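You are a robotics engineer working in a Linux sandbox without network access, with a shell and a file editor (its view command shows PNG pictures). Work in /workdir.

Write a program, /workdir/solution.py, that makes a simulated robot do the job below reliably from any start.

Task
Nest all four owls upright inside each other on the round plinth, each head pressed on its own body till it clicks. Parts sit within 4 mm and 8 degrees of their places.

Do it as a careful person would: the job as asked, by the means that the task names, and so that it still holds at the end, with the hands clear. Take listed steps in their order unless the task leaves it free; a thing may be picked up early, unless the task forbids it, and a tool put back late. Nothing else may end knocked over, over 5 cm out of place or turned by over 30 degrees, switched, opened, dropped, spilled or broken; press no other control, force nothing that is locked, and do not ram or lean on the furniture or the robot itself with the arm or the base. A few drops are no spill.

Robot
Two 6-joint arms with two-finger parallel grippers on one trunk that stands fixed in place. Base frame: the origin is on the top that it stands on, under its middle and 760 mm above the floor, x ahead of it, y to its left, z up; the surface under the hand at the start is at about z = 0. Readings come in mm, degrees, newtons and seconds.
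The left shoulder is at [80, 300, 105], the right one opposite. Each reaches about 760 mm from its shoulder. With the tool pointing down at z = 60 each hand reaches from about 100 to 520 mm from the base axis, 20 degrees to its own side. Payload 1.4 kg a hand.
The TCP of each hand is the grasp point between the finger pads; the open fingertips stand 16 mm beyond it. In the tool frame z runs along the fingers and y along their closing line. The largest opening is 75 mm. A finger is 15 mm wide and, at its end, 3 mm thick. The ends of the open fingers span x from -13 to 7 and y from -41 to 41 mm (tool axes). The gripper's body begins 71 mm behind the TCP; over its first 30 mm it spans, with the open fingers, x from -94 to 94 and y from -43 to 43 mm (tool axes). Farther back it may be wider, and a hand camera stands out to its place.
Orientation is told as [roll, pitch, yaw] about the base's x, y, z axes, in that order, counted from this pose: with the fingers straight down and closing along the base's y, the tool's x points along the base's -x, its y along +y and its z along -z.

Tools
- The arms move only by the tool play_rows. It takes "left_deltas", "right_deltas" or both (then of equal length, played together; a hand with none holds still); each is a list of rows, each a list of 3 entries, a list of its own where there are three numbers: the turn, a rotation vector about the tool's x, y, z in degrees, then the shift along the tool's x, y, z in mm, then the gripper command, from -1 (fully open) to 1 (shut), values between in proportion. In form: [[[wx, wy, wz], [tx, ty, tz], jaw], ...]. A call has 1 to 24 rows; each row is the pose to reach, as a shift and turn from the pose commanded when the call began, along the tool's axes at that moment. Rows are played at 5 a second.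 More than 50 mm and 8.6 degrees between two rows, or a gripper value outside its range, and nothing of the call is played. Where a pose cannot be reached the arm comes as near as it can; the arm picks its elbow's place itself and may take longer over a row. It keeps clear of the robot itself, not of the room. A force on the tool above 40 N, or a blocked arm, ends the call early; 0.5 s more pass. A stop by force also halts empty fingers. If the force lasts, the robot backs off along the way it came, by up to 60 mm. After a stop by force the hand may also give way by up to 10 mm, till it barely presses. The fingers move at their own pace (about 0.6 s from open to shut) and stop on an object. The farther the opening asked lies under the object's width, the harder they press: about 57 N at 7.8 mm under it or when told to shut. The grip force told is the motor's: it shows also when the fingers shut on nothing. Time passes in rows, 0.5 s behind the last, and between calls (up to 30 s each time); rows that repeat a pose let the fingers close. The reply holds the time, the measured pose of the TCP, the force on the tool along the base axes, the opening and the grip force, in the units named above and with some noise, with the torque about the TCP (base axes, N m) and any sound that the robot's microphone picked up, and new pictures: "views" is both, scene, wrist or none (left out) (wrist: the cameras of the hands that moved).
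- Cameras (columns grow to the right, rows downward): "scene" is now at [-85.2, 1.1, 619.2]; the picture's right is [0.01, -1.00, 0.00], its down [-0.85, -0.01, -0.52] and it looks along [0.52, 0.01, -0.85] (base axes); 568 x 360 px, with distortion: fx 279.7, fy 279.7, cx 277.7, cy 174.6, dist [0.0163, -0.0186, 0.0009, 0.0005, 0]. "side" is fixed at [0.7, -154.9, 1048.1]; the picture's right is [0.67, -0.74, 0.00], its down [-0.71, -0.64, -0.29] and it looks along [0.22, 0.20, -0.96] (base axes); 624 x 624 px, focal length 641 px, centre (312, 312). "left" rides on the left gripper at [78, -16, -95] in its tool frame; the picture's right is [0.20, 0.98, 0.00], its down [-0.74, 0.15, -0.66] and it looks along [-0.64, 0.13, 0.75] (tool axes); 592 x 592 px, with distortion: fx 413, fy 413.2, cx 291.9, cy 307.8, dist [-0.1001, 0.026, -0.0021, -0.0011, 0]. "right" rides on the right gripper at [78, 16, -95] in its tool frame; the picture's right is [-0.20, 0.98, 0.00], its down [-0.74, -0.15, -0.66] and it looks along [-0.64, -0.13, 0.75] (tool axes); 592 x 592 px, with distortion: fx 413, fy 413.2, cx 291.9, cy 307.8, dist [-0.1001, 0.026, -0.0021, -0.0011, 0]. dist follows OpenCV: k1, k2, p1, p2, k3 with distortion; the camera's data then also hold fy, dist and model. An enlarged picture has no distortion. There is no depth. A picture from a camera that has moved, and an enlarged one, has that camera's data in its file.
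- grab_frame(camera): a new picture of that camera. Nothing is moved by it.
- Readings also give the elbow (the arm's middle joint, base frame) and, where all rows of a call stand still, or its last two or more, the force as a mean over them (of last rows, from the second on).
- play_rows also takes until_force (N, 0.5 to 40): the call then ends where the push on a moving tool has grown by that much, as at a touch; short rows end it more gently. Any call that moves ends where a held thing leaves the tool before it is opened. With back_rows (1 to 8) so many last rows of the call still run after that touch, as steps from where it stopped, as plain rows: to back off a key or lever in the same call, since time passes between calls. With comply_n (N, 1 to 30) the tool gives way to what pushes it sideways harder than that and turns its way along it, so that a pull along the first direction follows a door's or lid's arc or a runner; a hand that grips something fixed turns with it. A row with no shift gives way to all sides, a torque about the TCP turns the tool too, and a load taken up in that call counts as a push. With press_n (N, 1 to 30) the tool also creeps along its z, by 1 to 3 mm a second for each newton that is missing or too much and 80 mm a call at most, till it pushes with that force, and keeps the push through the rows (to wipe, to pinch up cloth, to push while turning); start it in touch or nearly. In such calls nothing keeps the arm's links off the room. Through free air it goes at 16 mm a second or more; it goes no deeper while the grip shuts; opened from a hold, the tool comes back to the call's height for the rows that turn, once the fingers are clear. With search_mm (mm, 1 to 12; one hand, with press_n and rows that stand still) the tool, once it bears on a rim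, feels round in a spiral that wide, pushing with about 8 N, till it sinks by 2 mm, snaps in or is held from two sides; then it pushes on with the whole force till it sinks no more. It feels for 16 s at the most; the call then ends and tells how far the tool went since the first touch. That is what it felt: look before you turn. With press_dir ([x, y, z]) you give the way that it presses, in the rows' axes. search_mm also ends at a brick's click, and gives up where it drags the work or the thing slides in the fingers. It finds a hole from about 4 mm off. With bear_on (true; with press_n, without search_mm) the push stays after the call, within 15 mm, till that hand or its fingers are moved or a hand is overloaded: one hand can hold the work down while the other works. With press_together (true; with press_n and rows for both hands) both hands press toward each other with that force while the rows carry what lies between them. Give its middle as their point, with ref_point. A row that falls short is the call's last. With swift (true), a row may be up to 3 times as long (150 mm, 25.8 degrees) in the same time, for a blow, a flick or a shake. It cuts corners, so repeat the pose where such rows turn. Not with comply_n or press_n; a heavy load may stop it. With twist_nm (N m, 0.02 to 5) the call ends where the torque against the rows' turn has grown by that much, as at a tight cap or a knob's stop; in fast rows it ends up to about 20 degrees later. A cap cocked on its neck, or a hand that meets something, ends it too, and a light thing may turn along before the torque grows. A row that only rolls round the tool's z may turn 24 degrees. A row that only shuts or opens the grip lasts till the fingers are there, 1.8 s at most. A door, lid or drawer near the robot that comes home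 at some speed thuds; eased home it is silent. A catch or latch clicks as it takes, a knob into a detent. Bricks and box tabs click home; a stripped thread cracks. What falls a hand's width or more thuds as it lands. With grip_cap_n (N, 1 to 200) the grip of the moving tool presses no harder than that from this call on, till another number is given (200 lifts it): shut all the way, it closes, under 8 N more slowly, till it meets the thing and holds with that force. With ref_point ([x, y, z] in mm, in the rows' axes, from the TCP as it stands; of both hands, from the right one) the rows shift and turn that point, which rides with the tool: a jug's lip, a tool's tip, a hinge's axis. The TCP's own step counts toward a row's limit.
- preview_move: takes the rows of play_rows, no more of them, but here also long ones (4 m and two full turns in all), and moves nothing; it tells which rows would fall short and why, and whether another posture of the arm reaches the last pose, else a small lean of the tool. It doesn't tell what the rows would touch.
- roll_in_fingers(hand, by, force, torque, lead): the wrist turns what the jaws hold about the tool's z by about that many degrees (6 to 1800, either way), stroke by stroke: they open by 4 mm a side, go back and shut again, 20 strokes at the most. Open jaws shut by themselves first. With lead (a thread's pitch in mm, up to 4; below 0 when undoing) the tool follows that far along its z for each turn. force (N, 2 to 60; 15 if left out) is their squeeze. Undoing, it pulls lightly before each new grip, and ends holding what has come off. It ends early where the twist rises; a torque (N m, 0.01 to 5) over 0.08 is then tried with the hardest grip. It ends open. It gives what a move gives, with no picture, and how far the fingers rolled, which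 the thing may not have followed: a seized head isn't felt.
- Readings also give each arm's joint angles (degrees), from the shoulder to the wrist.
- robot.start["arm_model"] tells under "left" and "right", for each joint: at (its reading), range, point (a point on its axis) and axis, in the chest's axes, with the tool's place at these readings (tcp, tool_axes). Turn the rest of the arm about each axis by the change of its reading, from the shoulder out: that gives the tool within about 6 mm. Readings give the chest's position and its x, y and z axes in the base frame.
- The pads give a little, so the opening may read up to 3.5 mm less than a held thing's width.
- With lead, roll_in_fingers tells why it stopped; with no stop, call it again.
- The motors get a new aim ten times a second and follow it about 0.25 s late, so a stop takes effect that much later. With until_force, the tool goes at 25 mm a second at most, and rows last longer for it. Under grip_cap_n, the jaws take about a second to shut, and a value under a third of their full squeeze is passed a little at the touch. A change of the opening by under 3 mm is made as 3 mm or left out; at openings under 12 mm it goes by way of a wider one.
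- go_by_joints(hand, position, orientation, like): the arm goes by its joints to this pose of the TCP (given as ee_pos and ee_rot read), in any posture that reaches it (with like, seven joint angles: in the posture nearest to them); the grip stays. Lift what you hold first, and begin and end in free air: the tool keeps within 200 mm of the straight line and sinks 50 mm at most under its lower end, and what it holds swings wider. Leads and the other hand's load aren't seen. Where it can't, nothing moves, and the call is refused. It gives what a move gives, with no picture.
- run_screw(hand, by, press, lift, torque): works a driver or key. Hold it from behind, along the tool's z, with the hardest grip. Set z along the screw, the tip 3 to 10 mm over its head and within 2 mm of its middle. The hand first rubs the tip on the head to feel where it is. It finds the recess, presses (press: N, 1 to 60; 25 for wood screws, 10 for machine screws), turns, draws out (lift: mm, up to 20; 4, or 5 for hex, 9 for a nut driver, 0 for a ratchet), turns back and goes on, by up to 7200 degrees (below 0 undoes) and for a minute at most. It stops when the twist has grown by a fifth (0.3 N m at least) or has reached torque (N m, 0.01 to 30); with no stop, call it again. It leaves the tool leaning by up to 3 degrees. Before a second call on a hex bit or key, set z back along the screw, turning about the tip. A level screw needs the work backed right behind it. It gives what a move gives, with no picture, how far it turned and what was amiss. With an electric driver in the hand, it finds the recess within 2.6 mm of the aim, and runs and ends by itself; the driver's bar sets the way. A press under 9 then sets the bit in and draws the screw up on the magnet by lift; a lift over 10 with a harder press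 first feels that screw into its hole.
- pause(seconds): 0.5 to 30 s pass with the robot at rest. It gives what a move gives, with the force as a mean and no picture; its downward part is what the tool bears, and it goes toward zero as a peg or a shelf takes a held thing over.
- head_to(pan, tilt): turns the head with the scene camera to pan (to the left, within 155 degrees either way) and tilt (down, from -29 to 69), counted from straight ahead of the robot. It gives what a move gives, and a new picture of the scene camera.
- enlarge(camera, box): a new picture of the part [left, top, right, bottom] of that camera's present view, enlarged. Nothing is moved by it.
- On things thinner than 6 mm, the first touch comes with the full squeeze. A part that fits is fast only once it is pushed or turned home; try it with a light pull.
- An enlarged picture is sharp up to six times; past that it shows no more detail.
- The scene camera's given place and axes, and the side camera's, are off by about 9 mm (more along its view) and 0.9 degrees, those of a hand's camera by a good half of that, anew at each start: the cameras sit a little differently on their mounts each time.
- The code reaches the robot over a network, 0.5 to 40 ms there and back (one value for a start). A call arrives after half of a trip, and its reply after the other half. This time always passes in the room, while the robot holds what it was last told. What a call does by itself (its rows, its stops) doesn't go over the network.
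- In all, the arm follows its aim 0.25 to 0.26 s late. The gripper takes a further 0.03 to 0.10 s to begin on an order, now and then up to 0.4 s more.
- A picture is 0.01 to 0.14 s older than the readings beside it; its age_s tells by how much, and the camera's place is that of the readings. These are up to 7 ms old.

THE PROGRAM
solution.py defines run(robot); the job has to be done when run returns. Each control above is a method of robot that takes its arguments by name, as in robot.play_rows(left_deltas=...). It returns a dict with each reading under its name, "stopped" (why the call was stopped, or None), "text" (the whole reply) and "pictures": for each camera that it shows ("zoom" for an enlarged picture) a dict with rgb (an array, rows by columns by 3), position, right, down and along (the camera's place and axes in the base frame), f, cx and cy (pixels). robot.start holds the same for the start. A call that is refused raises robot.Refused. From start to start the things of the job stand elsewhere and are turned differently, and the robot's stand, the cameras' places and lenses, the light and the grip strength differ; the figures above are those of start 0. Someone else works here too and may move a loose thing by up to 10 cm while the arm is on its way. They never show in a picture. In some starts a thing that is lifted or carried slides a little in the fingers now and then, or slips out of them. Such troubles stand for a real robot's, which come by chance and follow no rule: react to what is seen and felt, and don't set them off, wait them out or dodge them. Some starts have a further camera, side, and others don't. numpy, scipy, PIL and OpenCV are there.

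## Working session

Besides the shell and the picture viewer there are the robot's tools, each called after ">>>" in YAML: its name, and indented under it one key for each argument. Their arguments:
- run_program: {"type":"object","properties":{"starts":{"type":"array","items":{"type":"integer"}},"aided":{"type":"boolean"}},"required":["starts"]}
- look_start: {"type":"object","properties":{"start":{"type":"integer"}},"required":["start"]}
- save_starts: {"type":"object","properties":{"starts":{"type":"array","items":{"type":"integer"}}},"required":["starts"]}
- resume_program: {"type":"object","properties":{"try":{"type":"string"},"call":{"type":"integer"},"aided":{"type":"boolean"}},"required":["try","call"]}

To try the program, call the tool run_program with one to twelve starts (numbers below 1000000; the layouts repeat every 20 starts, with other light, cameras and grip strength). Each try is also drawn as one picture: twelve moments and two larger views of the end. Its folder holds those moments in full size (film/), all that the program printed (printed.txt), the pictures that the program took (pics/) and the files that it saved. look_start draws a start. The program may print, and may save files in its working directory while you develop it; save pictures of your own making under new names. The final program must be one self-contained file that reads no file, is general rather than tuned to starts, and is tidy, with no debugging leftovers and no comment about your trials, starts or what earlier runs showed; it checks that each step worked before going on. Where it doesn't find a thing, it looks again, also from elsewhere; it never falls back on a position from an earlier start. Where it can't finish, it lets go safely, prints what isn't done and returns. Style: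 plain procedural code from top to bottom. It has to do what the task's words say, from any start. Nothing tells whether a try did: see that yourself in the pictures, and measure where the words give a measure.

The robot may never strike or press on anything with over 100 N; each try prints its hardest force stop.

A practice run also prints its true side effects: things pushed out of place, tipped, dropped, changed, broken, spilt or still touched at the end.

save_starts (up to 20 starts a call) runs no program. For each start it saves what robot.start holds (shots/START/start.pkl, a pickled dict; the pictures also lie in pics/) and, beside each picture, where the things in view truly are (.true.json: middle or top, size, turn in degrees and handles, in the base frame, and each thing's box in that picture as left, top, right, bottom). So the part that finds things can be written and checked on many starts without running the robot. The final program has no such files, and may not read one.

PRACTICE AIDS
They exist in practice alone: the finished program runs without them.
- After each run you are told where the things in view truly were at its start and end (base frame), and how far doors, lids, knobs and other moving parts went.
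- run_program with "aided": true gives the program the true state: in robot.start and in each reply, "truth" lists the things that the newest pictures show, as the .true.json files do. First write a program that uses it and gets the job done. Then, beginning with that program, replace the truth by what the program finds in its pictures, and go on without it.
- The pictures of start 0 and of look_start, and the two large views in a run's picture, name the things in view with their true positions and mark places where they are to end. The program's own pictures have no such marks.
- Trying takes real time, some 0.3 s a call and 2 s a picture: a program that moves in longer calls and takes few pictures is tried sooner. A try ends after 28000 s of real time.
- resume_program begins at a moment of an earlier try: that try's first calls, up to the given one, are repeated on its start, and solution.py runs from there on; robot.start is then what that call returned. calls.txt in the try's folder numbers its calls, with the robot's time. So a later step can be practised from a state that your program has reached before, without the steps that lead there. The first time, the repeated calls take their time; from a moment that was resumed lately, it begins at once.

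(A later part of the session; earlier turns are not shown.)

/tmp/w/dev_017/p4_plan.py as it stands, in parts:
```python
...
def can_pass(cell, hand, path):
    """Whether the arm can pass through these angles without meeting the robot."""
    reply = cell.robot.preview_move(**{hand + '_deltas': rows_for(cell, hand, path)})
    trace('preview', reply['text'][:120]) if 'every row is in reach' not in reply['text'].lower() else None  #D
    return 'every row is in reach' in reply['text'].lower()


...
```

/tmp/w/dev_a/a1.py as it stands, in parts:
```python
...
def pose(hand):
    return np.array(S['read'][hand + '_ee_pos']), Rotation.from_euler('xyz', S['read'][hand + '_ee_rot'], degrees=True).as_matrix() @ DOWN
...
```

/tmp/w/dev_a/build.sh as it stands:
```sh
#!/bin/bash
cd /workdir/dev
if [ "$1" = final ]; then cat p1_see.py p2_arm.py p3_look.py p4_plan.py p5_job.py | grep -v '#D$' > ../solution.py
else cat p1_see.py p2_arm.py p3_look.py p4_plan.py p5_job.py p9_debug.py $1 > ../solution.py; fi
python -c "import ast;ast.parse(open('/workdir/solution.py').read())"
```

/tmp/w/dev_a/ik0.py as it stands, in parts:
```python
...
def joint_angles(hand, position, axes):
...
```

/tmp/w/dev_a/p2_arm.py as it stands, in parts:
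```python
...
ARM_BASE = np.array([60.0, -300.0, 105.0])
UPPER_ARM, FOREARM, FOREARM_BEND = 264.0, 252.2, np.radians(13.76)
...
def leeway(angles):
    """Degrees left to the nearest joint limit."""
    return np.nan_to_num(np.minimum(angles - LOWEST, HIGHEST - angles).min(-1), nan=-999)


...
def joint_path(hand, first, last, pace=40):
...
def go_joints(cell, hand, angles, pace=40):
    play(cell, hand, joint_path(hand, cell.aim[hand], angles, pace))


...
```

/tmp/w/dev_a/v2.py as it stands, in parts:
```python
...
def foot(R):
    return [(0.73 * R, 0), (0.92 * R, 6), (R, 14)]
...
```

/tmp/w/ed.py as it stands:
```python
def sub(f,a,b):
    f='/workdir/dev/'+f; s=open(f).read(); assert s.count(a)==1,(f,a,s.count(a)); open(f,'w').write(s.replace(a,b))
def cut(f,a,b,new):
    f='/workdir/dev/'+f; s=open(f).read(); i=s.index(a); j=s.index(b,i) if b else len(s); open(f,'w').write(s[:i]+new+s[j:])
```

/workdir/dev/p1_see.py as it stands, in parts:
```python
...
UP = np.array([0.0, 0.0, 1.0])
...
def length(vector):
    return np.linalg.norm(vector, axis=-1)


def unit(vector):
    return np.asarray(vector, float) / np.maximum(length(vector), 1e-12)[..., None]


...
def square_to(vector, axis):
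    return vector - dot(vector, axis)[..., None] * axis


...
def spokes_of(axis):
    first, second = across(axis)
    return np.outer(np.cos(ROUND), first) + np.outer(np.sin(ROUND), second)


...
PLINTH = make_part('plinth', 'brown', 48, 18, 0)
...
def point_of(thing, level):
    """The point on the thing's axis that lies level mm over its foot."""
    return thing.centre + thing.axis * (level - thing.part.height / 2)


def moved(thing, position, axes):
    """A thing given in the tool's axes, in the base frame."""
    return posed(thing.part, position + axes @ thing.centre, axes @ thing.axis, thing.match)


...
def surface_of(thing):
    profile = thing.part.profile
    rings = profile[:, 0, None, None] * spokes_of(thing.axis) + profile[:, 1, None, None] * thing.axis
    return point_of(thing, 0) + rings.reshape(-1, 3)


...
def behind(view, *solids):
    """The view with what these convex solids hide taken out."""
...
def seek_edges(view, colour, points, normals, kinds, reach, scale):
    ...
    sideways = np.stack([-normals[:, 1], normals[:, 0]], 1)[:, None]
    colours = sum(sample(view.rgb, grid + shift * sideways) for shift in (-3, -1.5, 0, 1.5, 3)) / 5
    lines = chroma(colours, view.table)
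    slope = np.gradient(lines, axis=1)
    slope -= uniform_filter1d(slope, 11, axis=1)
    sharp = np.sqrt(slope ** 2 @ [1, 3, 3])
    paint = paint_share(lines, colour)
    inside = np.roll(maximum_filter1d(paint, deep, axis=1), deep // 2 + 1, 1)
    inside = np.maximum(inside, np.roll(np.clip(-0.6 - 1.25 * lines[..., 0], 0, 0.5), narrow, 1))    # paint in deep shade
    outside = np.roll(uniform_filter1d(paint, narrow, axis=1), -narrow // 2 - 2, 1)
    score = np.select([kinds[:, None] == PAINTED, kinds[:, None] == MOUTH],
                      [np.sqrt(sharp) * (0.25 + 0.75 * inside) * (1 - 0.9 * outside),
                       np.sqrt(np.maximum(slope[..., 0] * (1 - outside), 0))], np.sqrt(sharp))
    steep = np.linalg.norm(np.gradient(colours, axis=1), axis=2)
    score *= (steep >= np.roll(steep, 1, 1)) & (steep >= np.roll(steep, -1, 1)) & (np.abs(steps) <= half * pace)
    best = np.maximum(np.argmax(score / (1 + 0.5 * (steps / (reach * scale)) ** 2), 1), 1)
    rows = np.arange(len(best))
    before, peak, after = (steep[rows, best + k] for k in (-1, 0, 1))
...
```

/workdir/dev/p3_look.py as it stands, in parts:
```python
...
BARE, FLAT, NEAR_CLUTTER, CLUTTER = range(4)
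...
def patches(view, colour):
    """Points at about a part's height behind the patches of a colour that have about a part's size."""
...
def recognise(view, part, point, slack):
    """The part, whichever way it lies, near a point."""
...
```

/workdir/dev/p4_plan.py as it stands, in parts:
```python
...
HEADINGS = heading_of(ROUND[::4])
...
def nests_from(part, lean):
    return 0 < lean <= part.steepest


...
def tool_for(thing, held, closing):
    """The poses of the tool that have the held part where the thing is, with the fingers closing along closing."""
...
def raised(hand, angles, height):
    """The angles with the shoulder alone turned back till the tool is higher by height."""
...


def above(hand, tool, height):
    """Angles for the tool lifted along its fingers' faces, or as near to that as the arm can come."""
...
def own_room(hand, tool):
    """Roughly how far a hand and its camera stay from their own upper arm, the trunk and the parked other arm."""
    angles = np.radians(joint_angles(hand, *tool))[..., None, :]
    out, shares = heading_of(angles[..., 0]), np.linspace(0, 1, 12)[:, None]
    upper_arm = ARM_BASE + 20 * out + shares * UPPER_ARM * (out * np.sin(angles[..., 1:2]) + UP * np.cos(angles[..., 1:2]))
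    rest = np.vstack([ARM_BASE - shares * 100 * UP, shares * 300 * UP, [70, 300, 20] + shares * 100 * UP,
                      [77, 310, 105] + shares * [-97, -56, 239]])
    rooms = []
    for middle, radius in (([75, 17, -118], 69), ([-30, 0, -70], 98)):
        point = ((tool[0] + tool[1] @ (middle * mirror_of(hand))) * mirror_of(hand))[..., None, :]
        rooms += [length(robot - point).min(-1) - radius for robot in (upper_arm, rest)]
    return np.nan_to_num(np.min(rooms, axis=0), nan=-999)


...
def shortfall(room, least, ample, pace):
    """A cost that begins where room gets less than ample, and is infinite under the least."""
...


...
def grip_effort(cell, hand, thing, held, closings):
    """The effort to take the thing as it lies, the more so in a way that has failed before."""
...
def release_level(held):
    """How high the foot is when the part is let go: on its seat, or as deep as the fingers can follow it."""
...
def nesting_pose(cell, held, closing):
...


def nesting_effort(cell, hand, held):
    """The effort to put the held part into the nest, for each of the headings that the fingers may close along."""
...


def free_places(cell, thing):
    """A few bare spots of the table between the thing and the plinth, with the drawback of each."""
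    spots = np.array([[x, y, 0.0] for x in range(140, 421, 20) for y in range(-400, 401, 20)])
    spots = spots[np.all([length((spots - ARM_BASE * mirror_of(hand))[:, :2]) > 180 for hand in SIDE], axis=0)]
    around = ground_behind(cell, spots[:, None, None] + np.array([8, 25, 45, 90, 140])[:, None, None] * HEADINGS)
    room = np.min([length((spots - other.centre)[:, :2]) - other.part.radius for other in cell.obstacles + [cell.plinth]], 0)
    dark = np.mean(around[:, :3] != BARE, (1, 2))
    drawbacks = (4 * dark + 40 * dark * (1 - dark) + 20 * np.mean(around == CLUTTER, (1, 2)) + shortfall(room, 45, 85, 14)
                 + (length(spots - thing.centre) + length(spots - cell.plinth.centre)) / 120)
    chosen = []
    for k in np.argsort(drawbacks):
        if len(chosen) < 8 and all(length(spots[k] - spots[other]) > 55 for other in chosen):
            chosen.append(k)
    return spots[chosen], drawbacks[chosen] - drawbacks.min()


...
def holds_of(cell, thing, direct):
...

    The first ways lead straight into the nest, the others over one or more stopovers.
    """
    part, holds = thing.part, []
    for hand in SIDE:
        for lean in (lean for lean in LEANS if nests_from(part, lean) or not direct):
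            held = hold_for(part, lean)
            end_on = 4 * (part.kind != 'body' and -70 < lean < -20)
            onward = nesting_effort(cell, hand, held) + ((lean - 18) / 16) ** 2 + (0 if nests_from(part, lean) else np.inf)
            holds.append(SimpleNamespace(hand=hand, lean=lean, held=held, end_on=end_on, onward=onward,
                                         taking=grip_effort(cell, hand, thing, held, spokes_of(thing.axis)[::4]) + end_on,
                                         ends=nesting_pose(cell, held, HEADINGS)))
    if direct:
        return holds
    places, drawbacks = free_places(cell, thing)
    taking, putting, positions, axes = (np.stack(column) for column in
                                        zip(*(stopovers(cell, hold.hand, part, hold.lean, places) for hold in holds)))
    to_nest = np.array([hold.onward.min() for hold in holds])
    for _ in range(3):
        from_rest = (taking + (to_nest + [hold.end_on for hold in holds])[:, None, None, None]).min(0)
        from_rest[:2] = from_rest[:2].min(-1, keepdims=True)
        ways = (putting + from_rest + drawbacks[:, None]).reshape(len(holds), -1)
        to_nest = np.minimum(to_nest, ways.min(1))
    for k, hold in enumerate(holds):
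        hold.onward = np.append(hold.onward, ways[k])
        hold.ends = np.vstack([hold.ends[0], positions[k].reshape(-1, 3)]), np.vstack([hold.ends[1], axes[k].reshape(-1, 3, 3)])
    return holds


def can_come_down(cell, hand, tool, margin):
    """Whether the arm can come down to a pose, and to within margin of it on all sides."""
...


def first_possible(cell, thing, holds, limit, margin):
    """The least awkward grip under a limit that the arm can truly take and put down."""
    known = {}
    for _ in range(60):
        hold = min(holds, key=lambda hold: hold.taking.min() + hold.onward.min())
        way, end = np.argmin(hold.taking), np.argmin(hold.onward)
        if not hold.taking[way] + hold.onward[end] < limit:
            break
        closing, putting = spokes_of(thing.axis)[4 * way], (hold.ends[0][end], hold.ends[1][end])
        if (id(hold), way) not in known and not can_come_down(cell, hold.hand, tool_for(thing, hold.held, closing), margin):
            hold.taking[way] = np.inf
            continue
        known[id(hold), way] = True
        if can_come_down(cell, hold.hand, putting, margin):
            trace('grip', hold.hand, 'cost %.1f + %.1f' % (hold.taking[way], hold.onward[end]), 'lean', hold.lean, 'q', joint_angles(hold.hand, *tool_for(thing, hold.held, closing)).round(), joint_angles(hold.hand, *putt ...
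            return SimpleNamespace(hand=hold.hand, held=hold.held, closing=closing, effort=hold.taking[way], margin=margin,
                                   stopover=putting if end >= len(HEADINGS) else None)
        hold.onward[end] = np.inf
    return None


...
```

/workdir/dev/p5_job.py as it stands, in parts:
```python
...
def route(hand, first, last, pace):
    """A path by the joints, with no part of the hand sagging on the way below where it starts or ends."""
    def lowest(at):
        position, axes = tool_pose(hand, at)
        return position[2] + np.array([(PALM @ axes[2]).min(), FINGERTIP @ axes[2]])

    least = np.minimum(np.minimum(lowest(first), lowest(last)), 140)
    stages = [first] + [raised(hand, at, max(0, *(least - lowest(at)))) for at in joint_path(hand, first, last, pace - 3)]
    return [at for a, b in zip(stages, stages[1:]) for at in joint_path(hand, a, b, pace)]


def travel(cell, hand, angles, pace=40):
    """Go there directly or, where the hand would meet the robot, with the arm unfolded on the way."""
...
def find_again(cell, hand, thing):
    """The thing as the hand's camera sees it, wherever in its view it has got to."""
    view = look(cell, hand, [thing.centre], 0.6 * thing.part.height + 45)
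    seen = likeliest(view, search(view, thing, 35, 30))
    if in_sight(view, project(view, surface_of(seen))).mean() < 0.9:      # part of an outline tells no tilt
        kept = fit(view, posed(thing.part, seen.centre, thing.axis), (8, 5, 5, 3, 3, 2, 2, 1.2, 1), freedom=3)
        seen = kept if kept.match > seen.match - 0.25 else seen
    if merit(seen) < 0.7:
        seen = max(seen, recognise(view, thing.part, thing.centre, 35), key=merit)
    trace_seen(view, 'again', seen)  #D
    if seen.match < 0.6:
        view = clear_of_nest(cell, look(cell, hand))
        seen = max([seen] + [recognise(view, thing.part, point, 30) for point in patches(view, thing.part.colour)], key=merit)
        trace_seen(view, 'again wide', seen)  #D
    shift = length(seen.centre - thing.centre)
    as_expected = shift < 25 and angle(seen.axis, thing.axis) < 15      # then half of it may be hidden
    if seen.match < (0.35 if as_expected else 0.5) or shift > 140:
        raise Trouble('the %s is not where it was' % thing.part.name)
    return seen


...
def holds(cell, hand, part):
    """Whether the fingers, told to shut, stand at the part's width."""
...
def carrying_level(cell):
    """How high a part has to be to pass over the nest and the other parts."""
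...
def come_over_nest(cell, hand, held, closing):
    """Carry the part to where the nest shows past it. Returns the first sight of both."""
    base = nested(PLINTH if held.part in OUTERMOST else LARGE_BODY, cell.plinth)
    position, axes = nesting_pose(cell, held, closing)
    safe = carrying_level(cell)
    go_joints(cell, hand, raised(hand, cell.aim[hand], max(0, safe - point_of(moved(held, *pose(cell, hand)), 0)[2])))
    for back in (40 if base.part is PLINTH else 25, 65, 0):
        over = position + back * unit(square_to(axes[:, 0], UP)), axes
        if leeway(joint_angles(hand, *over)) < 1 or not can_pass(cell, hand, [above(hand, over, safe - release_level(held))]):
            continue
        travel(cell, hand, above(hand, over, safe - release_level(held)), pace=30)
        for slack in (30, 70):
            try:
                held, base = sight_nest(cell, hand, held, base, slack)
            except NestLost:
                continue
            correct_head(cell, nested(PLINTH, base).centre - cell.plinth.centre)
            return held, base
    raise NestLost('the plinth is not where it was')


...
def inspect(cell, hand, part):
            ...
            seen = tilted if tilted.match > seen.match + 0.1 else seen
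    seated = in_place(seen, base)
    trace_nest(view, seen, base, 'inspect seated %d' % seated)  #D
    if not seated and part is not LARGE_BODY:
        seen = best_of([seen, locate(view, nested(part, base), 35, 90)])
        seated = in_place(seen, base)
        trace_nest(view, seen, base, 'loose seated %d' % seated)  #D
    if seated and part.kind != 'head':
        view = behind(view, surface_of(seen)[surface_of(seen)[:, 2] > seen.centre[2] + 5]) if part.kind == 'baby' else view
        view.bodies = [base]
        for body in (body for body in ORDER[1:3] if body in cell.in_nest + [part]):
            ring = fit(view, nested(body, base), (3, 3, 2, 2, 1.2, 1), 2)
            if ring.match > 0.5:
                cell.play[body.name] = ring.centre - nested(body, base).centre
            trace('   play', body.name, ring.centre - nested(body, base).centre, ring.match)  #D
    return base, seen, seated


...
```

```bash
cd /workdir/dev; python - <<'E'
exec(open('/tmp/w/ed.py').read())
sub('p1_see.py',"    inside = np.maximum(inside, np.roll(np.clip(-0.6 - 1.25 * lines[..., 0], 0, 0.5), narrow, 1))    # paint in deep shade\n",
"    shade = np.clip(-0.6 - 1.25 * lines[..., 0], 0, 0.5)      # paint in deep shade shows no colour\n    inside = np.maximum(inside, np.roll(shade, narrow, 1))\n")
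sub('p4_plan.py',"    upper_arm = ARM_BASE + 20 * out + shares * UPPER_ARM * (out * np.sin(angles[..., 1:2]) + UP * np.cos(angles[..., 1:2]))\n",
"    rising = out * np.sin(angles[..., 1:2]) + UP * np.cos(angles[..., 1:2])\n    upper_arm = ARM_BASE + 20 * out + shares * UPPER_ARM * rising\n")
sub('p4_plan.py',"    room = np.min([length((spots - other.centre)[:, :2]) - other.part.radius for other in cell.obstacles + [cell.plinth]], 0)\n",
"    others = cell.obstacles + [cell.plinth]\n    room = np.min([length((spots - other.centre)[:, :2]) - other.part.radius for other in others], axis=0)\n")
sub('p4_plan.py',"""np.mean(around == CLUTTER, (1, 2)) + shortfall(room, 45, 85, 14)
                 + (length""","""np.mean(around == CLUTTER, (1, 2))
                 + shortfall(room, 45, 85, 14) + (length""")
cut('p4_plan.py',"            onward = nesting_effort(","    if direct:\n","""            taking = grip_effort(cell, hand, thing, held, spokes_of(thing.axis)[::4]) + end_on
            onward = nesting_effort(cell, hand, held) + (((lean - 18) / 16) ** 2 if nests_from(part, lean) else np.inf)
            holds.append(SimpleNamespace(hand=hand, lean=lean, held=held, end_on=end_on, taking=taking, onward=onward,
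                                         ends=nesting_pose(cell, held, HEADINGS)))
""")
sub('p4_plan.py',"        hold.ends = np.vstack([hold.ends[0], positions[k].reshape(-1, 3)]), np.vstack([hold.ends[1], axes[k].reshape(-1, 3, 3)])\n",
"        hold.ends = (np.vstack([hold.ends[0], positions[k].reshape(-1, 3)]),\n                     np.vstack([hold.ends[1], axes[k].reshape(-1, 3, 3)]))\n")
sub('p4_plan.py',"    known = {}\n","    known = set()\n")
sub('p4_plan.py',"        if (id(hold), way) not in known and not can_come_down(cell, hold.hand, tool_for(thing, hold.held, closing), margin):\n",
"        tool = tool_for(thing, hold.held, closing)\n        if (id(hold), way) not in known and not can_come_down(cell, hold.hand, tool, margin):\n")
sub('p4_plan.py',"known[id(hold), way] = True","known.add((id(hold), way))")
sub('p4_plan.py',"""effort=hold.taking[way], margin=margin,
                                   stopover=""","""effort=hold.taking[way],
                                   margin=margin, stopover=""")
sub('p5_job.py',"    stages = [first] + [raised(hand, at, max(0, *(least - lowest(at)))) for at in joint_path(hand, first, last, pace - 3)]\n",
"    direct = joint_path(hand, first, last, pace - 3)\n    stages = [first] + [raised(hand, at, max(0, *(least - lowest(at)))) for at in direct]\n")
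sub('p5_job.py',"        seen = max([seen] + [recognise(view, thing.part, point, 30) for point in patches(view, thing.part.colour)], key=merit)\n",
"        others = [recognise(view, thing.part, point, 30) for point in patches(view, thing.part.colour)]\n        seen = max([seen] + others, key=merit)\n")
cut('p5_job.py',"    safe = carrying_level(cell)\n","        for slack in (30, 70):","""    safe, foot = carrying_level(cell), point_of(moved(held, *pose(cell, hand)), 0)
    go_joints(cell, hand, raised(hand, cell.aim[hand], max(0, safe - foot[2])))
    height = safe - release_level(held)
    for back in (40 if base.part is PLINTH else 25, 65, 0):
        over = position + back * unit(square_to(axes[:, 0], UP)), axes
        if leeway(joint_angles(hand, *over)) < 1 or not can_pass(cell, hand, [above(hand, over, height)]):
            continue
        travel(cell, hand, above(hand, over, height), pace=30)
""")
sub('p5_job.py',"        view = behind(view, surface_of(seen)[surface_of(seen)[:, 2] > seen.centre[2] + 5]) if part.kind == 'baby' else view\n",
"        if part.kind == 'baby':\n            view = behind(view, surface_of(seen)[surface_of(seen)[:, 2] > seen.centre[2] + 5])\n")
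E
awk 'length>120 {print FILENAME": "FNR": "length": "$0}' p[1-5]*.py | grep -v '#D$'; ./build.sh; cp -r /workdir/dev /tmp/w/dev_033
```

```text
p4_plan.py: 204: 123:                  + shortfall(room, 45, 85, 14) + (length(spots - thing.centre) + length(spots - cell.plinth.centre)) / 120)
```

>>> run_program:
  starts: [47,49,51,52,53,54,55,56,60,66]
  aided: true

```text
start 47: the program ran to its end; ended at 434 s after 521 calls; force stops 0; side effects: none; picture: runs/034_start47/film.png
truly, at the start (base frame, mm): large owl body middle [343.0, -313.0, 32.0], turned 154.0 degrees; medium owl body middle [272.0, -171.0, 28.0], turned -23.0 degrees; small owl body middle [367.0, -126.0, 20.0], turned -143.0 degrees; baby owl middle [235.0, -316.0, 30.0], turned 6.0 degrees; large owl head middle [206.0, 232.0, 35.0], turned -170.0 degrees; medium owl head middle [190.0, 78.0, 27.0], turned -41.0 degrees; small owl head middle [261.0, 153.0, 25.0], turned -56.0 degrees; milk jug middle [445.0, 355.0, 50.0], turned -170.0 degrees; owl body board middle [300.0, -235.0, 4.0], turned -90.0 degrees; teapot lid middle [599.0, 233.0, 129.0], turned 110.0 degrees; leaflet middle [618.0, -263.0, 133.0], turned -99.0 degrees; teapot middle [600.0, 230.0, 59.0], turned 110.0 degrees; owl head board middle [237.0, 165.0, 4.0], turned -90.0 degrees; kettle middle [507.0, 503.0, 114.0], turned 165.0 degrees; kettle base middle [537.0, 495.0, 12.0], turned 165.0 degrees; kettle lid middle [534.0, 496.0, 215.0], turned to -0.0 degrees (shut 0.0, open 82.0)
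truly, at the end (base frame, mm): large owl body middle [300.0, -41.0, 37.0], turned -159.0 degrees; medium owl body middle [299.0, -41.0, 37.0], turned -31.0 degrees; small owl body middle [299.0, -41.0, 37.0], turned -166.0 degrees; baby owl middle [299.0, -41.0, 47.0], turned 82.0 degrees; large owl head middle [300.0, -41.0, 84.0], turned 97.0 degrees; medium owl head middle [299.0, -41.0, 75.0], turned 21.0 degrees; small owl head middle [299.0, -41.0, 66.0], turned -101.0 degrees; water jug middle [290.0, 570.0, 105.0], turned 110.0 degrees; kettle lid middle [534.0, 496.0, 215.0], turned to -0.0 degrees (shut 0.0, open 82.0); poetry book middle [350.0, -560.0, 33.0], turned 85.0 degrees; milk jug middle [445.0, 355.0, 50.0], turned -170.0 degrees; travel book middle [350.0, -560.0, 12.0], turned 98.0 degrees; kettle middle [507.0, 503.0, 114.0], turned 165.0 degrees; owl body board middle [300.0, -235.0, 4.0], turned -90.0 degrees; owl head board middle [237.0, 165.0, 4.0], turned -90.0 degrees; kettle switch middle [509.0, 603.0, 38.0], turned to 0.0 degrees (shut 0.0, open 14.0)
truly, parts that move: kettle lid turns from 0 (shut) to 82 (open) degrees: -0 at the start, -0 to -0 on the way, -0 at the end; kettle switch turns from 0 (shut) to 14 (open) degrees: 0 at the start, 0 to 0 on the way, 0 at the end
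All four owls are nested, and each head has clicked.

start 49: the program ran to its end; ended at 502 s after 547 calls; force stops 0; side effects: none; picture: runs/034_start49/film.png
truly, at the start (base frame, mm): large owl body middle [318.0, -315.0, 32.0], turned 88.0 degrees; medium owl body middle [301.0, -150.0, 28.0], turned -14.0 degrees; small owl body middle [330.0, -234.0, 24.0], turned 92.0 degrees; baby owl middle [410.0, -222.0, 12.0], turned -94.0 degrees; large owl head middle [261.0, 286.0, 32.0], turned -80.0 degrees; medium owl head middle [245.0, 44.0, 27.0], turned 89.0 degrees; small owl head middle [214.0, 192.0, 25.0], turned -58.0 degrees; milk jug middle [445.0, 355.0, 50.0], turned -170.0 degrees; owl body board middle [300.0, -235.0, 4.0], turned -90.0 degrees; leaflet middle [582.0, -283.0, 133.0], turned -89.0 degrees; teapot lid middle [599.0, 233.0, 129.0], turned 110.0 degrees; teapot middle [600.0, 230.0, 59.0], turned 110.0 degrees; owl head board middle [230.0, 166.0, 4.0], turned -95.0 degrees; kettle middle [507.0, 503.0, 114.0], turned 165.0 degrees; kettle base middle [537.0, 495.0, 12.0], turned 165.0 degrees; poetry book middle [350.0, -560.0, 33.0], turned 85.0 degrees
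truly, at the end (base frame, mm): large owl body middle [301.0, -39.0, 37.0], turned 133.0 degrees; medium owl body middle [301.0, -39.0, 37.0], turned 1.0 degrees; small owl body middle [301.0, -39.0, 37.0], turned 132.0 degrees; baby owl middle [301.0, -40.0, 47.0], turned -12.0 degrees; large owl head middle [301.0, -39.0, 84.0], turned -156.0 degrees; medium owl head middle [301.0, -39.0, 75.0], turned 89.0 degrees; small owl head middle [301.0, -39.0, 66.0], turned -100.0 degrees; water jug middle [290.0, 570.0, 105.0], turned 110.0 degrees; kettle lid middle [534.0, 496.0, 215.0], turned to -0.0 degrees (shut 0.0, open 82.0); poetry book middle [350.0, -560.0, 33.0], turned 85.0 degrees; milk jug middle [445.0, 355.0, 50.0], turned -170.0 degrees; kettle middle [507.0, 503.0, 114.0], turned 165.0 degrees; travel book middle [350.0, -560.0, 12.0], turned 98.0 degrees; owl body board middle [300.0, -235.0, 4.0], turned -90.0 degrees; kettle switch middle [509.0, 603.0, 38.0], turned to 0.0 degrees (shut 0.0, open 14.0); owl head board middle [230.0, 166.0, 4.0], turned -94.0 degrees
truly, parts that move: kettle lid turns from 0 (shut) to 82 (open) degrees: -0 at the start, -0 to -0 on the way, -0 at the end; kettle switch turns from 0 (shut) to 14 (open) degrees: 0 at the start, 0 to 0 on the way, 0 at the end
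All four owls are nested, and each head has clicked.

start 51: the program ran to its end; ended at 383 s after 468 calls; force stops 0; side effects: none; picture: runs/034_start51/film.png
truly, at the start (base frame, mm): large owl body middle [271.0, -248.0, 32.0], turned 159.0 degrees; medium owl body middle [211.0, -128.0, 24.0], turned 173.0 degrees; small owl body middle [340.0, -140.0, 24.0], turned -90.0 degrees; baby owl middle [278.0, -159.0, 30.0], turned -103.0 degrees; large owl head middle [258.0, 300.0, 35.0], turned -173.0 degrees; medium owl head middle [264.0, 101.0, 27.0], turned 31.0 degrees; small owl head middle [188.0, 232.0, 22.0], turned -31.0 degrees; milk jug middle [445.0, 405.0, 50.0], turned -170.0 degrees; owl body board middle [300.0, -185.0, 4.0], turned -90.0 degrees; teapot lid middle [599.0, 283.0, 129.0], turned 110.0 degrees; owl head board middle [237.0, 215.0, 4.0], turned -90.0 degrees; teapot middle [600.0, 280.0, 59.0], turned 110.0 degrees; leaflet middle [602.0, -199.0, 133.0], turned -92.0 degrees; poetry book middle [350.0, -510.0, 33.0], turned 85.0 degrees; travel book middle [350.0, -510.0, 12.0], turned 98.0 degrees; sugar bowl lid middle [530.0, 80.0, 76.0], turned 90.0 degrees
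truly, at the end (base frame, mm): large owl body middle [301.0, 11.0, 37.0], turned -141.0 degrees; medium owl body middle [301.0, 11.0, 37.0], turned 142.0 degrees; small owl body middle [301.0, 12.0, 37.0], turned -64.0 degrees; baby owl middle [300.0, 12.0, 47.0], turned -82.0 degrees; large owl head middle [301.0, 11.0, 84.0], turned 128.0 degrees; medium owl head middle [301.0, 11.0, 75.0], turned 28.0 degrees; small owl head middle [301.0, 12.0, 66.0], turned -122.0 degrees; kettle lid middle [534.0, 546.0, 215.0], turned to -0.0 degrees (shut 0.0, open 82.0); water jug middle [290.0, 620.0, 105.0], turned 110.0 degrees; poetry book middle [350.0, -510.0, 33.0], turned 85.0 degrees; travel book middle [350.0, -510.0, 12.0], turned 98.0 degrees; milk jug middle [445.0, 405.0, 50.0], turned -170.0 degrees; kettle middle [507.0, 553.0, 114.0], turned 165.0 degrees; owl head board middle [237.0, 215.0, 4.0], turned -90.0 degrees; owl body board middle [300.0, -185.0, 4.0], turned -90.0 degrees; teapot lid middle [599.0, 283.0, 129.0], turned 110.0 degrees
truly, parts that move: kettle lid turns from 0 (shut) to 82 (open) degrees: -0 at the start, -0 to -0 on the way, -0 at the end
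All four owls are nested, and each head has clicked.

start 52: the program ran to its end; ended at 522 s after 616 calls; force stops 0; side effects: none; picture: runs/034_start52/film.png
truly, at the start (base frame, mm): large owl body middle [226.0, -429.0, 32.0], turned 106.0 degrees; medium owl body middle [189.0, -302.0, 28.0], turned -106.0 degrees; small owl body middle [279.0, -304.0, 24.0], turned 3.0 degrees; baby owl middle [208.0, -205.0, 12.0], turned 0.0 degrees; large owl head middle [218.0, 168.0, 32.0], turned -132.0 degrees; medium owl head middle [192.0, -46.0, 30.0], turned 21.0 degrees; small owl head middle [153.0, 49.0, 25.0], turned 116.0 degrees; milk jug middle [395.0, 255.0, 50.0], turned -170.0 degrees; leaflet middle [578.0, -351.0, 133.0], turned -94.0 degrees; owl body board middle [257.0, -336.0, 4.0], turned -83.0 degrees; teapot lid middle [549.0, 133.0, 129.0], turned 110.0 degrees; kettle middle [457.0, 403.0, 114.0], turned 165.0 degrees; teapot middle [550.0, 130.0, 59.0], turned 110.0 degrees; kettle lid middle [484.0, 396.0, 215.0], turned to -0.0 degrees (shut 0.0, open 82.0); kettle base middle [487.0, 395.0, 12.0], turned 165.0 degrees; owl plinth middle [250.0, -140.0, 9.0], turned -90.0 degrees
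truly, at the end (base frame, mm): large owl body middle [250.0, -140.0, 37.0], turned -179.0 degrees; medium owl body middle [249.0, -141.0, 37.0], turned -31.0 degrees; small owl body middle [249.0, -141.0, 37.0], turned 47.0 degrees; baby owl middle [250.0, -142.0, 47.0], turned -130.0 degrees; large owl head middle [250.0, -140.0, 84.0], turned 168.0 degrees; medium owl head middle [249.0, -141.0, 75.0], turned -6.0 degrees; small owl head middle [249.0, -141.0, 66.0], turned 133.0 degrees; kettle lid middle [484.0, 396.0, 215.0], turned to -0.0 degrees (shut 0.0, open 82.0); water jug middle [240.0, 470.0, 105.0], turned 110.0 degrees; kettle middle [457.0, 403.0, 114.0], turned 165.0 degrees; owl body board middle [257.0, -336.0, 4.0], turned -83.0 degrees; kettle switch middle [459.0, 503.0, 38.0], turned to 0.0 degrees (shut 0.0, open 14.0); milk jug middle [395.0, 255.0, 50.0], turned -170.0 degrees; poetry book middle [300.0, -660.0, 33.0], turned 85.0 degrees; leaflet middle [578.0, -351.0, 133.0], turned -94.0 degrees; travel book middle [300.0, -660.0, 12.0], turned 98.0 degrees
truly, parts that move: kettle lid turns from 0 (shut) to 82 (open) degrees: -0 at the start, -0 to -0 on the way, -0 at the end; kettle switch turns from 0 (shut) to 14 (open) degrees: 0 at the start, 0 to 0 on the way, 0 at the end
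medium head: it is not in its place
All four owls are nested, and each head has clicked.

start 53: the program ran to its end; ended at 417 s after 504 calls; force stops 0; side effects: none; picture: runs/034_start53/film.png
truly, at the start (base frame, mm): large owl body middle [378.0, -225.0, 32.0], turned 128.0 degrees; medium owl body middle [332.0, -322.0, 28.0], turned 137.0 degrees; small owl body middle [257.0, -318.0, 24.0], turned -15.0 degrees; baby owl middle [254.0, -249.0, 30.0], turned -36.0 degrees; large owl head middle [215.0, 211.0, 35.0], turned -23.0 degrees; medium owl head middle [257.0, 57.0, 28.0], turned -139.0 degrees; small owl head middle [212.0, 135.0, 25.0], turned -135.0 degrees; milk jug middle [445.0, 355.0, 50.0], turned -170.0 degrees; owl body board middle [305.0, -230.0, 4.0], turned -86.0 degrees; leaflet middle [587.0, -258.0, 133.0], turned -90.0 degrees; teapot lid middle [599.0, 233.0, 129.0], turned 110.0 degrees; teapot middle [600.0, 230.0, 59.0], turned 110.0 degrees; owl head board middle [230.0, 169.0, 4.0], turned -89.0 degrees; kettle middle [507.0, 503.0, 114.0], turned 165.0 degrees; kettle base middle [537.0, 495.0, 12.0], turned 165.0 degrees; poetry book middle [350.0, -560.0, 33.0], turned 85.0 degrees
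truly, at the end (base frame, mm): large owl body middle [300.0, -40.0, 37.0], turned 157.0 degrees; medium owl body middle [300.0, -40.0, 37.0], turned -177.0 degrees; small owl body middle [299.0, -40.0, 37.0], turned 46.0 degrees; baby owl middle [299.0, -42.0, 47.0], turned -4.0 degrees; large owl head middle [300.0, -40.0, 84.0], turned -82.0 degrees; medium owl head middle [300.0, -40.0, 75.0], turned -145.0 degrees; small owl head middle [299.0, -40.0, 66.0], turned -134.0 degrees; water jug middle [290.0, 570.0, 105.0], turned 110.0 degrees; kettle lid middle [534.0, 496.0, 215.0], turned to -0.0 degrees (shut 0.0, open 82.0); poetry book middle [350.0, -560.0, 33.0], turned 85.0 degrees; milk jug middle [445.0, 355.0, 50.0], turned -170.0 degrees; kettle middle [507.0, 503.0, 114.0], turned 165.0 degrees; travel book middle [350.0, -560.0, 12.0], turned 98.0 degrees; owl body board middle [305.0, -230.0, 4.0], turned -86.0 degrees; owl head board middle [230.0, 169.0, 4.0], turned -89.0 degrees; kettle switch middle [509.0, 603.0, 38.0], turned to 0.0 degrees (shut 0.0, open 14.0)
truly, parts that move: kettle lid turns from 0 (shut) to 82 (open) degrees: -0 at the start, -0 to -0 on the way, -0 at the end; kettle switch turns from 0 (shut) to 14 (open) degrees: 0 at the start, 0 to 0 on the way, 0 at the end
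medium head: the medium head is not where it was
All four owls are nested, and each head has clicked.

start 54: the program ran to its end; ended at 395 s after 502 calls; force stops 0; side effects: none; picture: runs/034_start54/film.png
truly, at the start (base frame, mm): large owl body middle [316.0, -177.0, 32.0], turned 156.0 degrees; medium owl body middle [160.0, -213.0, 24.0], turned 89.0 degrees; small owl body middle [183.0, -143.0, 24.0], turned -170.0 degrees; baby owl middle [229.0, -168.0, 30.0], turned 93.0 degrees; large owl head middle [196.0, 254.0, 35.0], turned -77.0 degrees; medium owl head middle [227.0, 67.0, 28.0], turned 21.0 degrees; small owl head middle [144.0, 158.0, 23.0], turned 42.0 degrees; milk jug middle [395.0, 355.0, 50.0], turned -170.0 degrees; teapot lid middle [549.0, 233.0, 129.0], turned 110.0 degrees; leaflet middle [565.0, -241.0, 133.0], turned -90.0 degrees; teapot middle [550.0, 230.0, 59.0], turned 110.0 degrees; owl body board middle [250.0, -235.0, 4.0], turned -90.0 degrees; kettle middle [457.0, 503.0, 114.0], turned 165.0 degrees; kettle lid middle [484.0, 496.0, 215.0], turned to -0.0 degrees (shut 0.0, open 82.0); kettle base middle [487.0, 495.0, 12.0], turned 165.0 degrees; owl head board middle [187.0, 165.0, 4.0], turned -90.0 degrees
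truly, at the end (base frame, mm): large owl body middle [251.0, -40.0, 37.0], turned -174.0 degrees; medium owl body middle [250.0, -40.0, 37.0], turned 143.0 degrees; small owl body middle [251.0, -41.0, 37.0], turned -170.0 degrees; baby owl middle [250.0, -41.0, 47.0], turned 108.0 degrees; large owl head middle [251.0, -40.0, 84.0], turned -166.0 degrees; medium owl head middle [250.0, -40.0, 75.0], turned 2.0 degrees; small owl head middle [251.0, -41.0, 66.0], turned -7.0 degrees; kettle lid middle [484.0, 496.0, 215.0], turned to -0.0 degrees (shut 0.0, open 82.0); water jug middle [240.0, 570.0, 105.0], turned 110.0 degrees; kettle middle [457.0, 503.0, 114.0], turned 165.0 degrees; poetry book middle [300.0, -560.0, 33.0], turned 85.0 degrees; milk jug middle [395.0, 355.0, 50.0], turned -170.0 degrees; travel book middle [300.0, -560.0, 12.0], turned 98.0 degrees; owl body board middle [250.0, -235.0, 4.0], turned -90.0 degrees; kettle switch middle [459.0, 603.0, 38.0], turned to 0.0 degrees (shut 0.0, open 14.0); teapot lid middle [549.0, 233.0, 129.0], turned 110.0 degrees
truly, parts that move: kettle lid turns from 0 (shut) to 82 (open) degrees: -0 at the start, -0 to -0 on the way, -0 at the end; kettle switch turns from 0 (shut) to 14 (open) degrees: 0 at the start, 0 to 0 on the way, 0 at the end
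All four owls are nested, and each head has clicked.

start 55: the program ran to its end; ended at 455 s after 539 calls; force stops 0; side effects: none; picture: runs/034_start55/film.png
truly, at the start (base frame, mm): large owl body middle [341.0, -219.0, 32.0], turned 100.0 degrees; medium owl body middle [240.0, -198.0, 28.0], turned -121.0 degrees; small owl body middle [329.0, -57.0, 24.0], turned -101.0 degrees; baby owl middle [372.0, -136.0, 30.0], turned -132.0 degrees; medium owl head middle [254.0, 196.0, 30.0], turned -63.0 degrees; small owl head middle [224.0, 277.0, 25.0], turned -84.0 degrees; milk jug middle [445.0, 455.0, 50.0], turned -170.0 degrees; poetry book middle [350.0, -460.0, 33.0], turned 85.0 degrees; owl head board middle [237.0, 265.0, 4.0], turned -90.0 degrees; travel book middle [350.0, -460.0, 12.0], turned 98.0 degrees; teapot lid middle [599.0, 333.0, 129.0], turned 110.0 degrees; sugar bowl lid middle [530.0, 130.0, 76.0], turned 90.0 degrees; teapot middle [600.0, 330.0, 59.0], turned 110.0 degrees; owl body board middle [303.0, -132.0, 4.0], turned -91.0 degrees; sugar bowl middle [530.0, 130.0, 33.0], turned 90.0 degrees; leaflet middle [617.0, -154.0, 133.0], turned -83.0 degrees
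truly, at the end (base frame, mm): large owl body middle [300.0, 61.0, 37.0], turned 148.0 degrees; medium owl body middle [300.0, 60.0, 37.0], turned -79.0 degrees; small owl body middle [300.0, 61.0, 37.0], turned -79.0 degrees; baby owl middle [300.0, 61.0, 47.0], turned -99.0 degrees; large owl head middle [300.0, 61.0, 84.0], turned 131.0 degrees; medium owl head middle [300.0, 60.0, 75.0], turned -77.0 degrees; small owl head middle [300.0, 61.0, 66.0], turned -158.0 degrees; poetry book middle [350.0, -460.0, 33.0], turned 85.0 degrees; kettle lid middle [534.0, 596.0, 215.0], turned to -0.0 degrees (shut 0.0, open 82.0); travel book middle [350.0, -460.0, 12.0], turned 98.0 degrees; water jug middle [290.0, 670.0, 105.0], turned 110.0 degrees; milk jug middle [445.0, 455.0, 50.0], turned -170.0 degrees; owl head board middle [237.0, 265.0, 4.0], turned -90.0 degrees; kettle middle [507.0, 603.0, 114.0], turned 165.0 degrees; teapot lid middle [599.0, 333.0, 129.0], turned 110.0 degrees
truly, parts that move: kettle lid turns from 0 (shut) to 82 (open) degrees: -0 at the start, -0 to -0 on the way, -0 at the end
small body: the small body is not where it was
All four owls are nested, and each head has clicked.

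start 56: the program ran to its end; ended at 476 s after 554 calls; force stops 0; side effects: none; picture: runs/034_start56/film.png
truly, at the start (base frame, mm): large owl body middle [257.0, -140.0, 32.0], turned -77.0 degrees; medium owl body middle [274.0, 33.0, 28.0], turned -46.0 degrees; small owl body middle [408.0, -88.0, 18.0], turned -81.0 degrees; baby owl middle [261.0, -41.0, 30.0], turned 175.0 degrees; large owl head middle [212.0, 440.0, 35.0], turned -86.0 degrees; medium owl head middle [223.0, 287.0, 30.0], turned -86.0 degrees; small owl head middle [218.0, 359.0, 25.0], turned -86.0 degrees; poetry book middle [350.0, -360.0, 33.0], turned 85.0 degrees; travel book middle [350.0, -360.0, 12.0], turned 98.0 degrees; sugar bowl lid middle [530.0, 230.0, 76.0], turned 90.0 degrees; sugar bowl middle [530.0, 230.0, 33.0], turned 90.0 degrees; owl plinth middle [300.0, 160.0, 9.0], turned -90.0 degrees; owl head board middle [217.0, 365.0, 4.0], turned -86.0 degrees; teapot lid middle [599.0, 433.0, 129.0], turned 110.0 degrees; teapot middle [600.0, 430.0, 59.0], turned 110.0 degrees; milk jug middle [445.0, 555.0, 50.0], turned -170.0 degrees
truly, at the end (base frame, mm): large owl body middle [300.0, 160.0, 37.0], turned -48.0 degrees; medium owl body middle [300.0, 160.0, 37.0], turned -23.0 degrees; small owl body middle [300.0, 161.0, 37.0], turned 28.0 degrees; baby owl middle [299.0, 160.0, 47.0], turned -154.0 degrees; large owl head middle [300.0, 160.0, 84.0], turned -146.0 degrees; small owl head middle [300.0, 161.0, 66.0], turned -176.0 degrees; poetry book middle [350.0, -360.0, 33.0], turned 85.0 degrees; travel book middle [350.0, -360.0, 12.0], turned 98.0 degrees; owl head board middle [217.0, 365.0, 4.0], turned -86.0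 degrees; milk jug middle [445.0, 555.0, 50.0], turned -170.0 degrees; kettle lid middle [534.0, 696.0, 215.0], turned to -0.0 degrees (shut 0.0, open 82.0); teapot lid middle [599.0, 433.0, 129.0], turned 110.0 degrees; napkin middle [329.0, -640.0, 2.0], its own corners [[437.0, -734.0, 1.0], [437.0, -728.0, 2.0], [430.0, -730.0, 3.0], [427.0, -733.0, 4.0]], 26% lying open; water jug middle [290.0, 770.0, 105.0], turned 110.0 degrees; sugar bowl lid middle [530.0, 230.0, 76.0], turned 90.0 degrees; owl plinth middle [300.0, 160.0, 9.0], turned -90.0 degrees
truly, parts that move: kettle lid turns from 0 (shut) to 82 (open) degrees: -0 at the start, -0 to -0 on the way, -0 at the end
large body: the large body sits badly in the fingers
small body: the small body is not where it was
All four owls are nested, and each head has clicked.

start 60: the program ran to its end; ended at 447 s after 523 calls; force stops 0; side effects: none; picture: runs/034_start60/film.png
truly, at the start (base frame, mm): large owl body middle [348.0, -235.0, 32.0], turned -105.0 degrees; medium owl body middle [228.0, -101.0, 28.0], turned 88.0 degrees; small owl body middle [326.0, -101.0, 24.0], turned 38.0 degrees; baby owl middle [280.0, -195.0, 30.0], turned 149.0 degrees; large owl head middle [257.0, 287.0, 34.0], turned -105.0 degrees; medium owl head middle [282.0, 110.0, 26.0], turned -64.0 degrees; small owl head middle [202.0, 154.0, 25.0], turned -10.0 degrees; milk jug middle [445.0, 405.0, 50.0], turned -170.0 degrees; owl body board middle [300.0, -185.0, 4.0], turned -90.0 degrees; teapot lid middle [599.0, 283.0, 129.0], turned 110.0 degrees; leaflet middle [585.0, -210.0, 133.0], turned -90.0 degrees; teapot middle [600.0, 280.0, 59.0], turned 110.0 degrees; owl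 head board middle [223.0, 213.0, 4.0], turned -83.0 degrees; poetry book middle [350.0, -510.0, 33.0], turned 85.0 degrees; travel book middle [350.0, -510.0, 12.0], turned 98.0 degrees; sugar bowl lid middle [530.0, 80.0, 76.0], turned 90.0 degrees
truly, at the end (base frame, mm): large owl body middle [300.0, 10.0, 37.0], turned -60.0 degrees; medium owl body middle [300.0, 10.0, 37.0], turned 89.0 degrees; small owl body middle [299.0, 10.0, 37.0], turned 58.0 degrees; baby owl middle [299.0, 10.0, 47.0], turned 178.0 degrees; large owl head middle [300.0, 10.0, 84.0], turned -149.0 degrees; medium owl head middle [300.0, 10.0, 75.0], turned -64.0 degrees; small owl head middle [299.0, 10.0, 66.0], turned -29.0 degrees; kettle lid middle [534.0, 546.0, 215.0], turned to -0.0 degrees (shut 0.0, open 82.0); water jug middle [290.0, 620.0, 105.0], turned 110.0 degrees; milk jug middle [445.0, 405.0, 50.0], turned -170.0 degrees; poetry book middle [350.0, -510.0, 33.0], turned 85.0 degrees; travel book middle [350.0, -510.0, 12.0], turned 98.0 degrees; kettle middle [507.0, 553.0, 114.0], turned 165.0 degrees; owl head board middle [223.0, 213.0, 4.0], turned -83.0 degrees; teapot lid middle [599.0, 283.0, 129.0], turned 110.0 degrees; owl body board middle [300.0, -185.0, 4.0], turned -90.0 degrees
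truly, parts that move: kettle lid turns from 0 (shut) to 82 (open) degrees: -0 at the start, -0 to -0 on the way, -0 at the end
large body: the right arm stopped: stopped in row 6 (right hand): the held thing left the tool; the commanded pose is now the measured one
All four owls are nested, and each head has clicked.

start 66: the program ran to its end; ended at 436 s after 500 calls; force stops 0; side effects: none; picture: runs/034_start66/film.png
truly, at the start (base frame, mm): large owl body middle [380.0, -316.0, 32.0], turned 24.0 degrees; medium owl body middle [246.0, -203.0, 28.0], turned 146.0 degrees; small owl body middle [308.0, -126.0, 19.0], turned -17.0 degrees; baby owl middle [264.0, -319.0, 30.0], turned -134.0 degrees; large owl head middle [276.0, 255.0, 33.0], turned 159.0 degrees; medium owl head middle [250.0, 49.0, 28.0], turned -148.0 degrees; small owl head middle [231.0, 159.0, 25.0], turned -91.0 degrees; milk jug middle [445.0, 355.0, 50.0], turned -170.0 degrees; owl body board middle [309.0, -236.0, 4.0], turned -92.0 degrees; leaflet middle [585.0, -265.0, 133.0], turned -88.0 degrees; teapot lid middle [599.0, 233.0, 129.0], turned 110.0 degrees; teapot middle [600.0, 230.0, 59.0], turned 110.0 degrees; kettle middle [507.0, 503.0, 114.0], turned 165.0 degrees; owl head board middle [231.0, 165.0, 4.0], turned -91.0 degrees; kettle base middle [537.0, 495.0, 12.0], turned 165.0 degrees; poetry book middle [350.0, -560.0, 33.0], turned 85.0 degrees
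truly, at the end (base frame, mm): large owl body middle [300.0, -40.0, 37.0], turned 69.0 degrees; medium owl body middle [300.0, -40.0, 37.0], turned 162.0 degrees; small owl body middle [299.0, -40.0, 37.0], turned -47.0 degrees; baby owl middle [300.0, -40.0, 47.0], turned -61.0 degrees; large owl head middle [300.0, -40.0, 84.0], turned 99.0 degrees; medium owl head middle [300.0, -40.0, 75.0], turned -148.0 degrees; small owl head middle [299.0, -40.0, 66.0], turned -121.0 degrees; water jug middle [290.0, 570.0, 105.0], turned 110.0 degrees; kettle lid middle [534.0, 496.0, 215.0], turned to -0.0 degrees (shut 0.0, open 82.0); poetry book middle [350.0, -560.0, 33.0], turned 85.0 degrees; milk jug middle [445.0, 355.0, 50.0], turned -170.0 degrees; kettle middle [507.0, 503.0, 114.0], turned 165.0 degrees; travel book middle [350.0, -560.0, 12.0], turned 98.0 degrees; owl body board middle [309.0, -236.0, 4.0], turned -92.0 degrees; leaflet middle [585.0, -265.0, 133.0], turned -88.0 degrees; kettle switch middle [509.0, 603.0, 38.0], turned to 0.0 degrees (shut 0.0, open 14.0)
truly, parts that move: kettle lid turns from 0 (shut) to 82 (open) degrees: -0 at the start, -0 to -0 on the way, -0 at the end; kettle switch turns from 0 (shut) to 14 (open) degrees: 0 at the start, 0 to 0 on the way, 0 at the end
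All four owls are nested, and each head has clicked.
```

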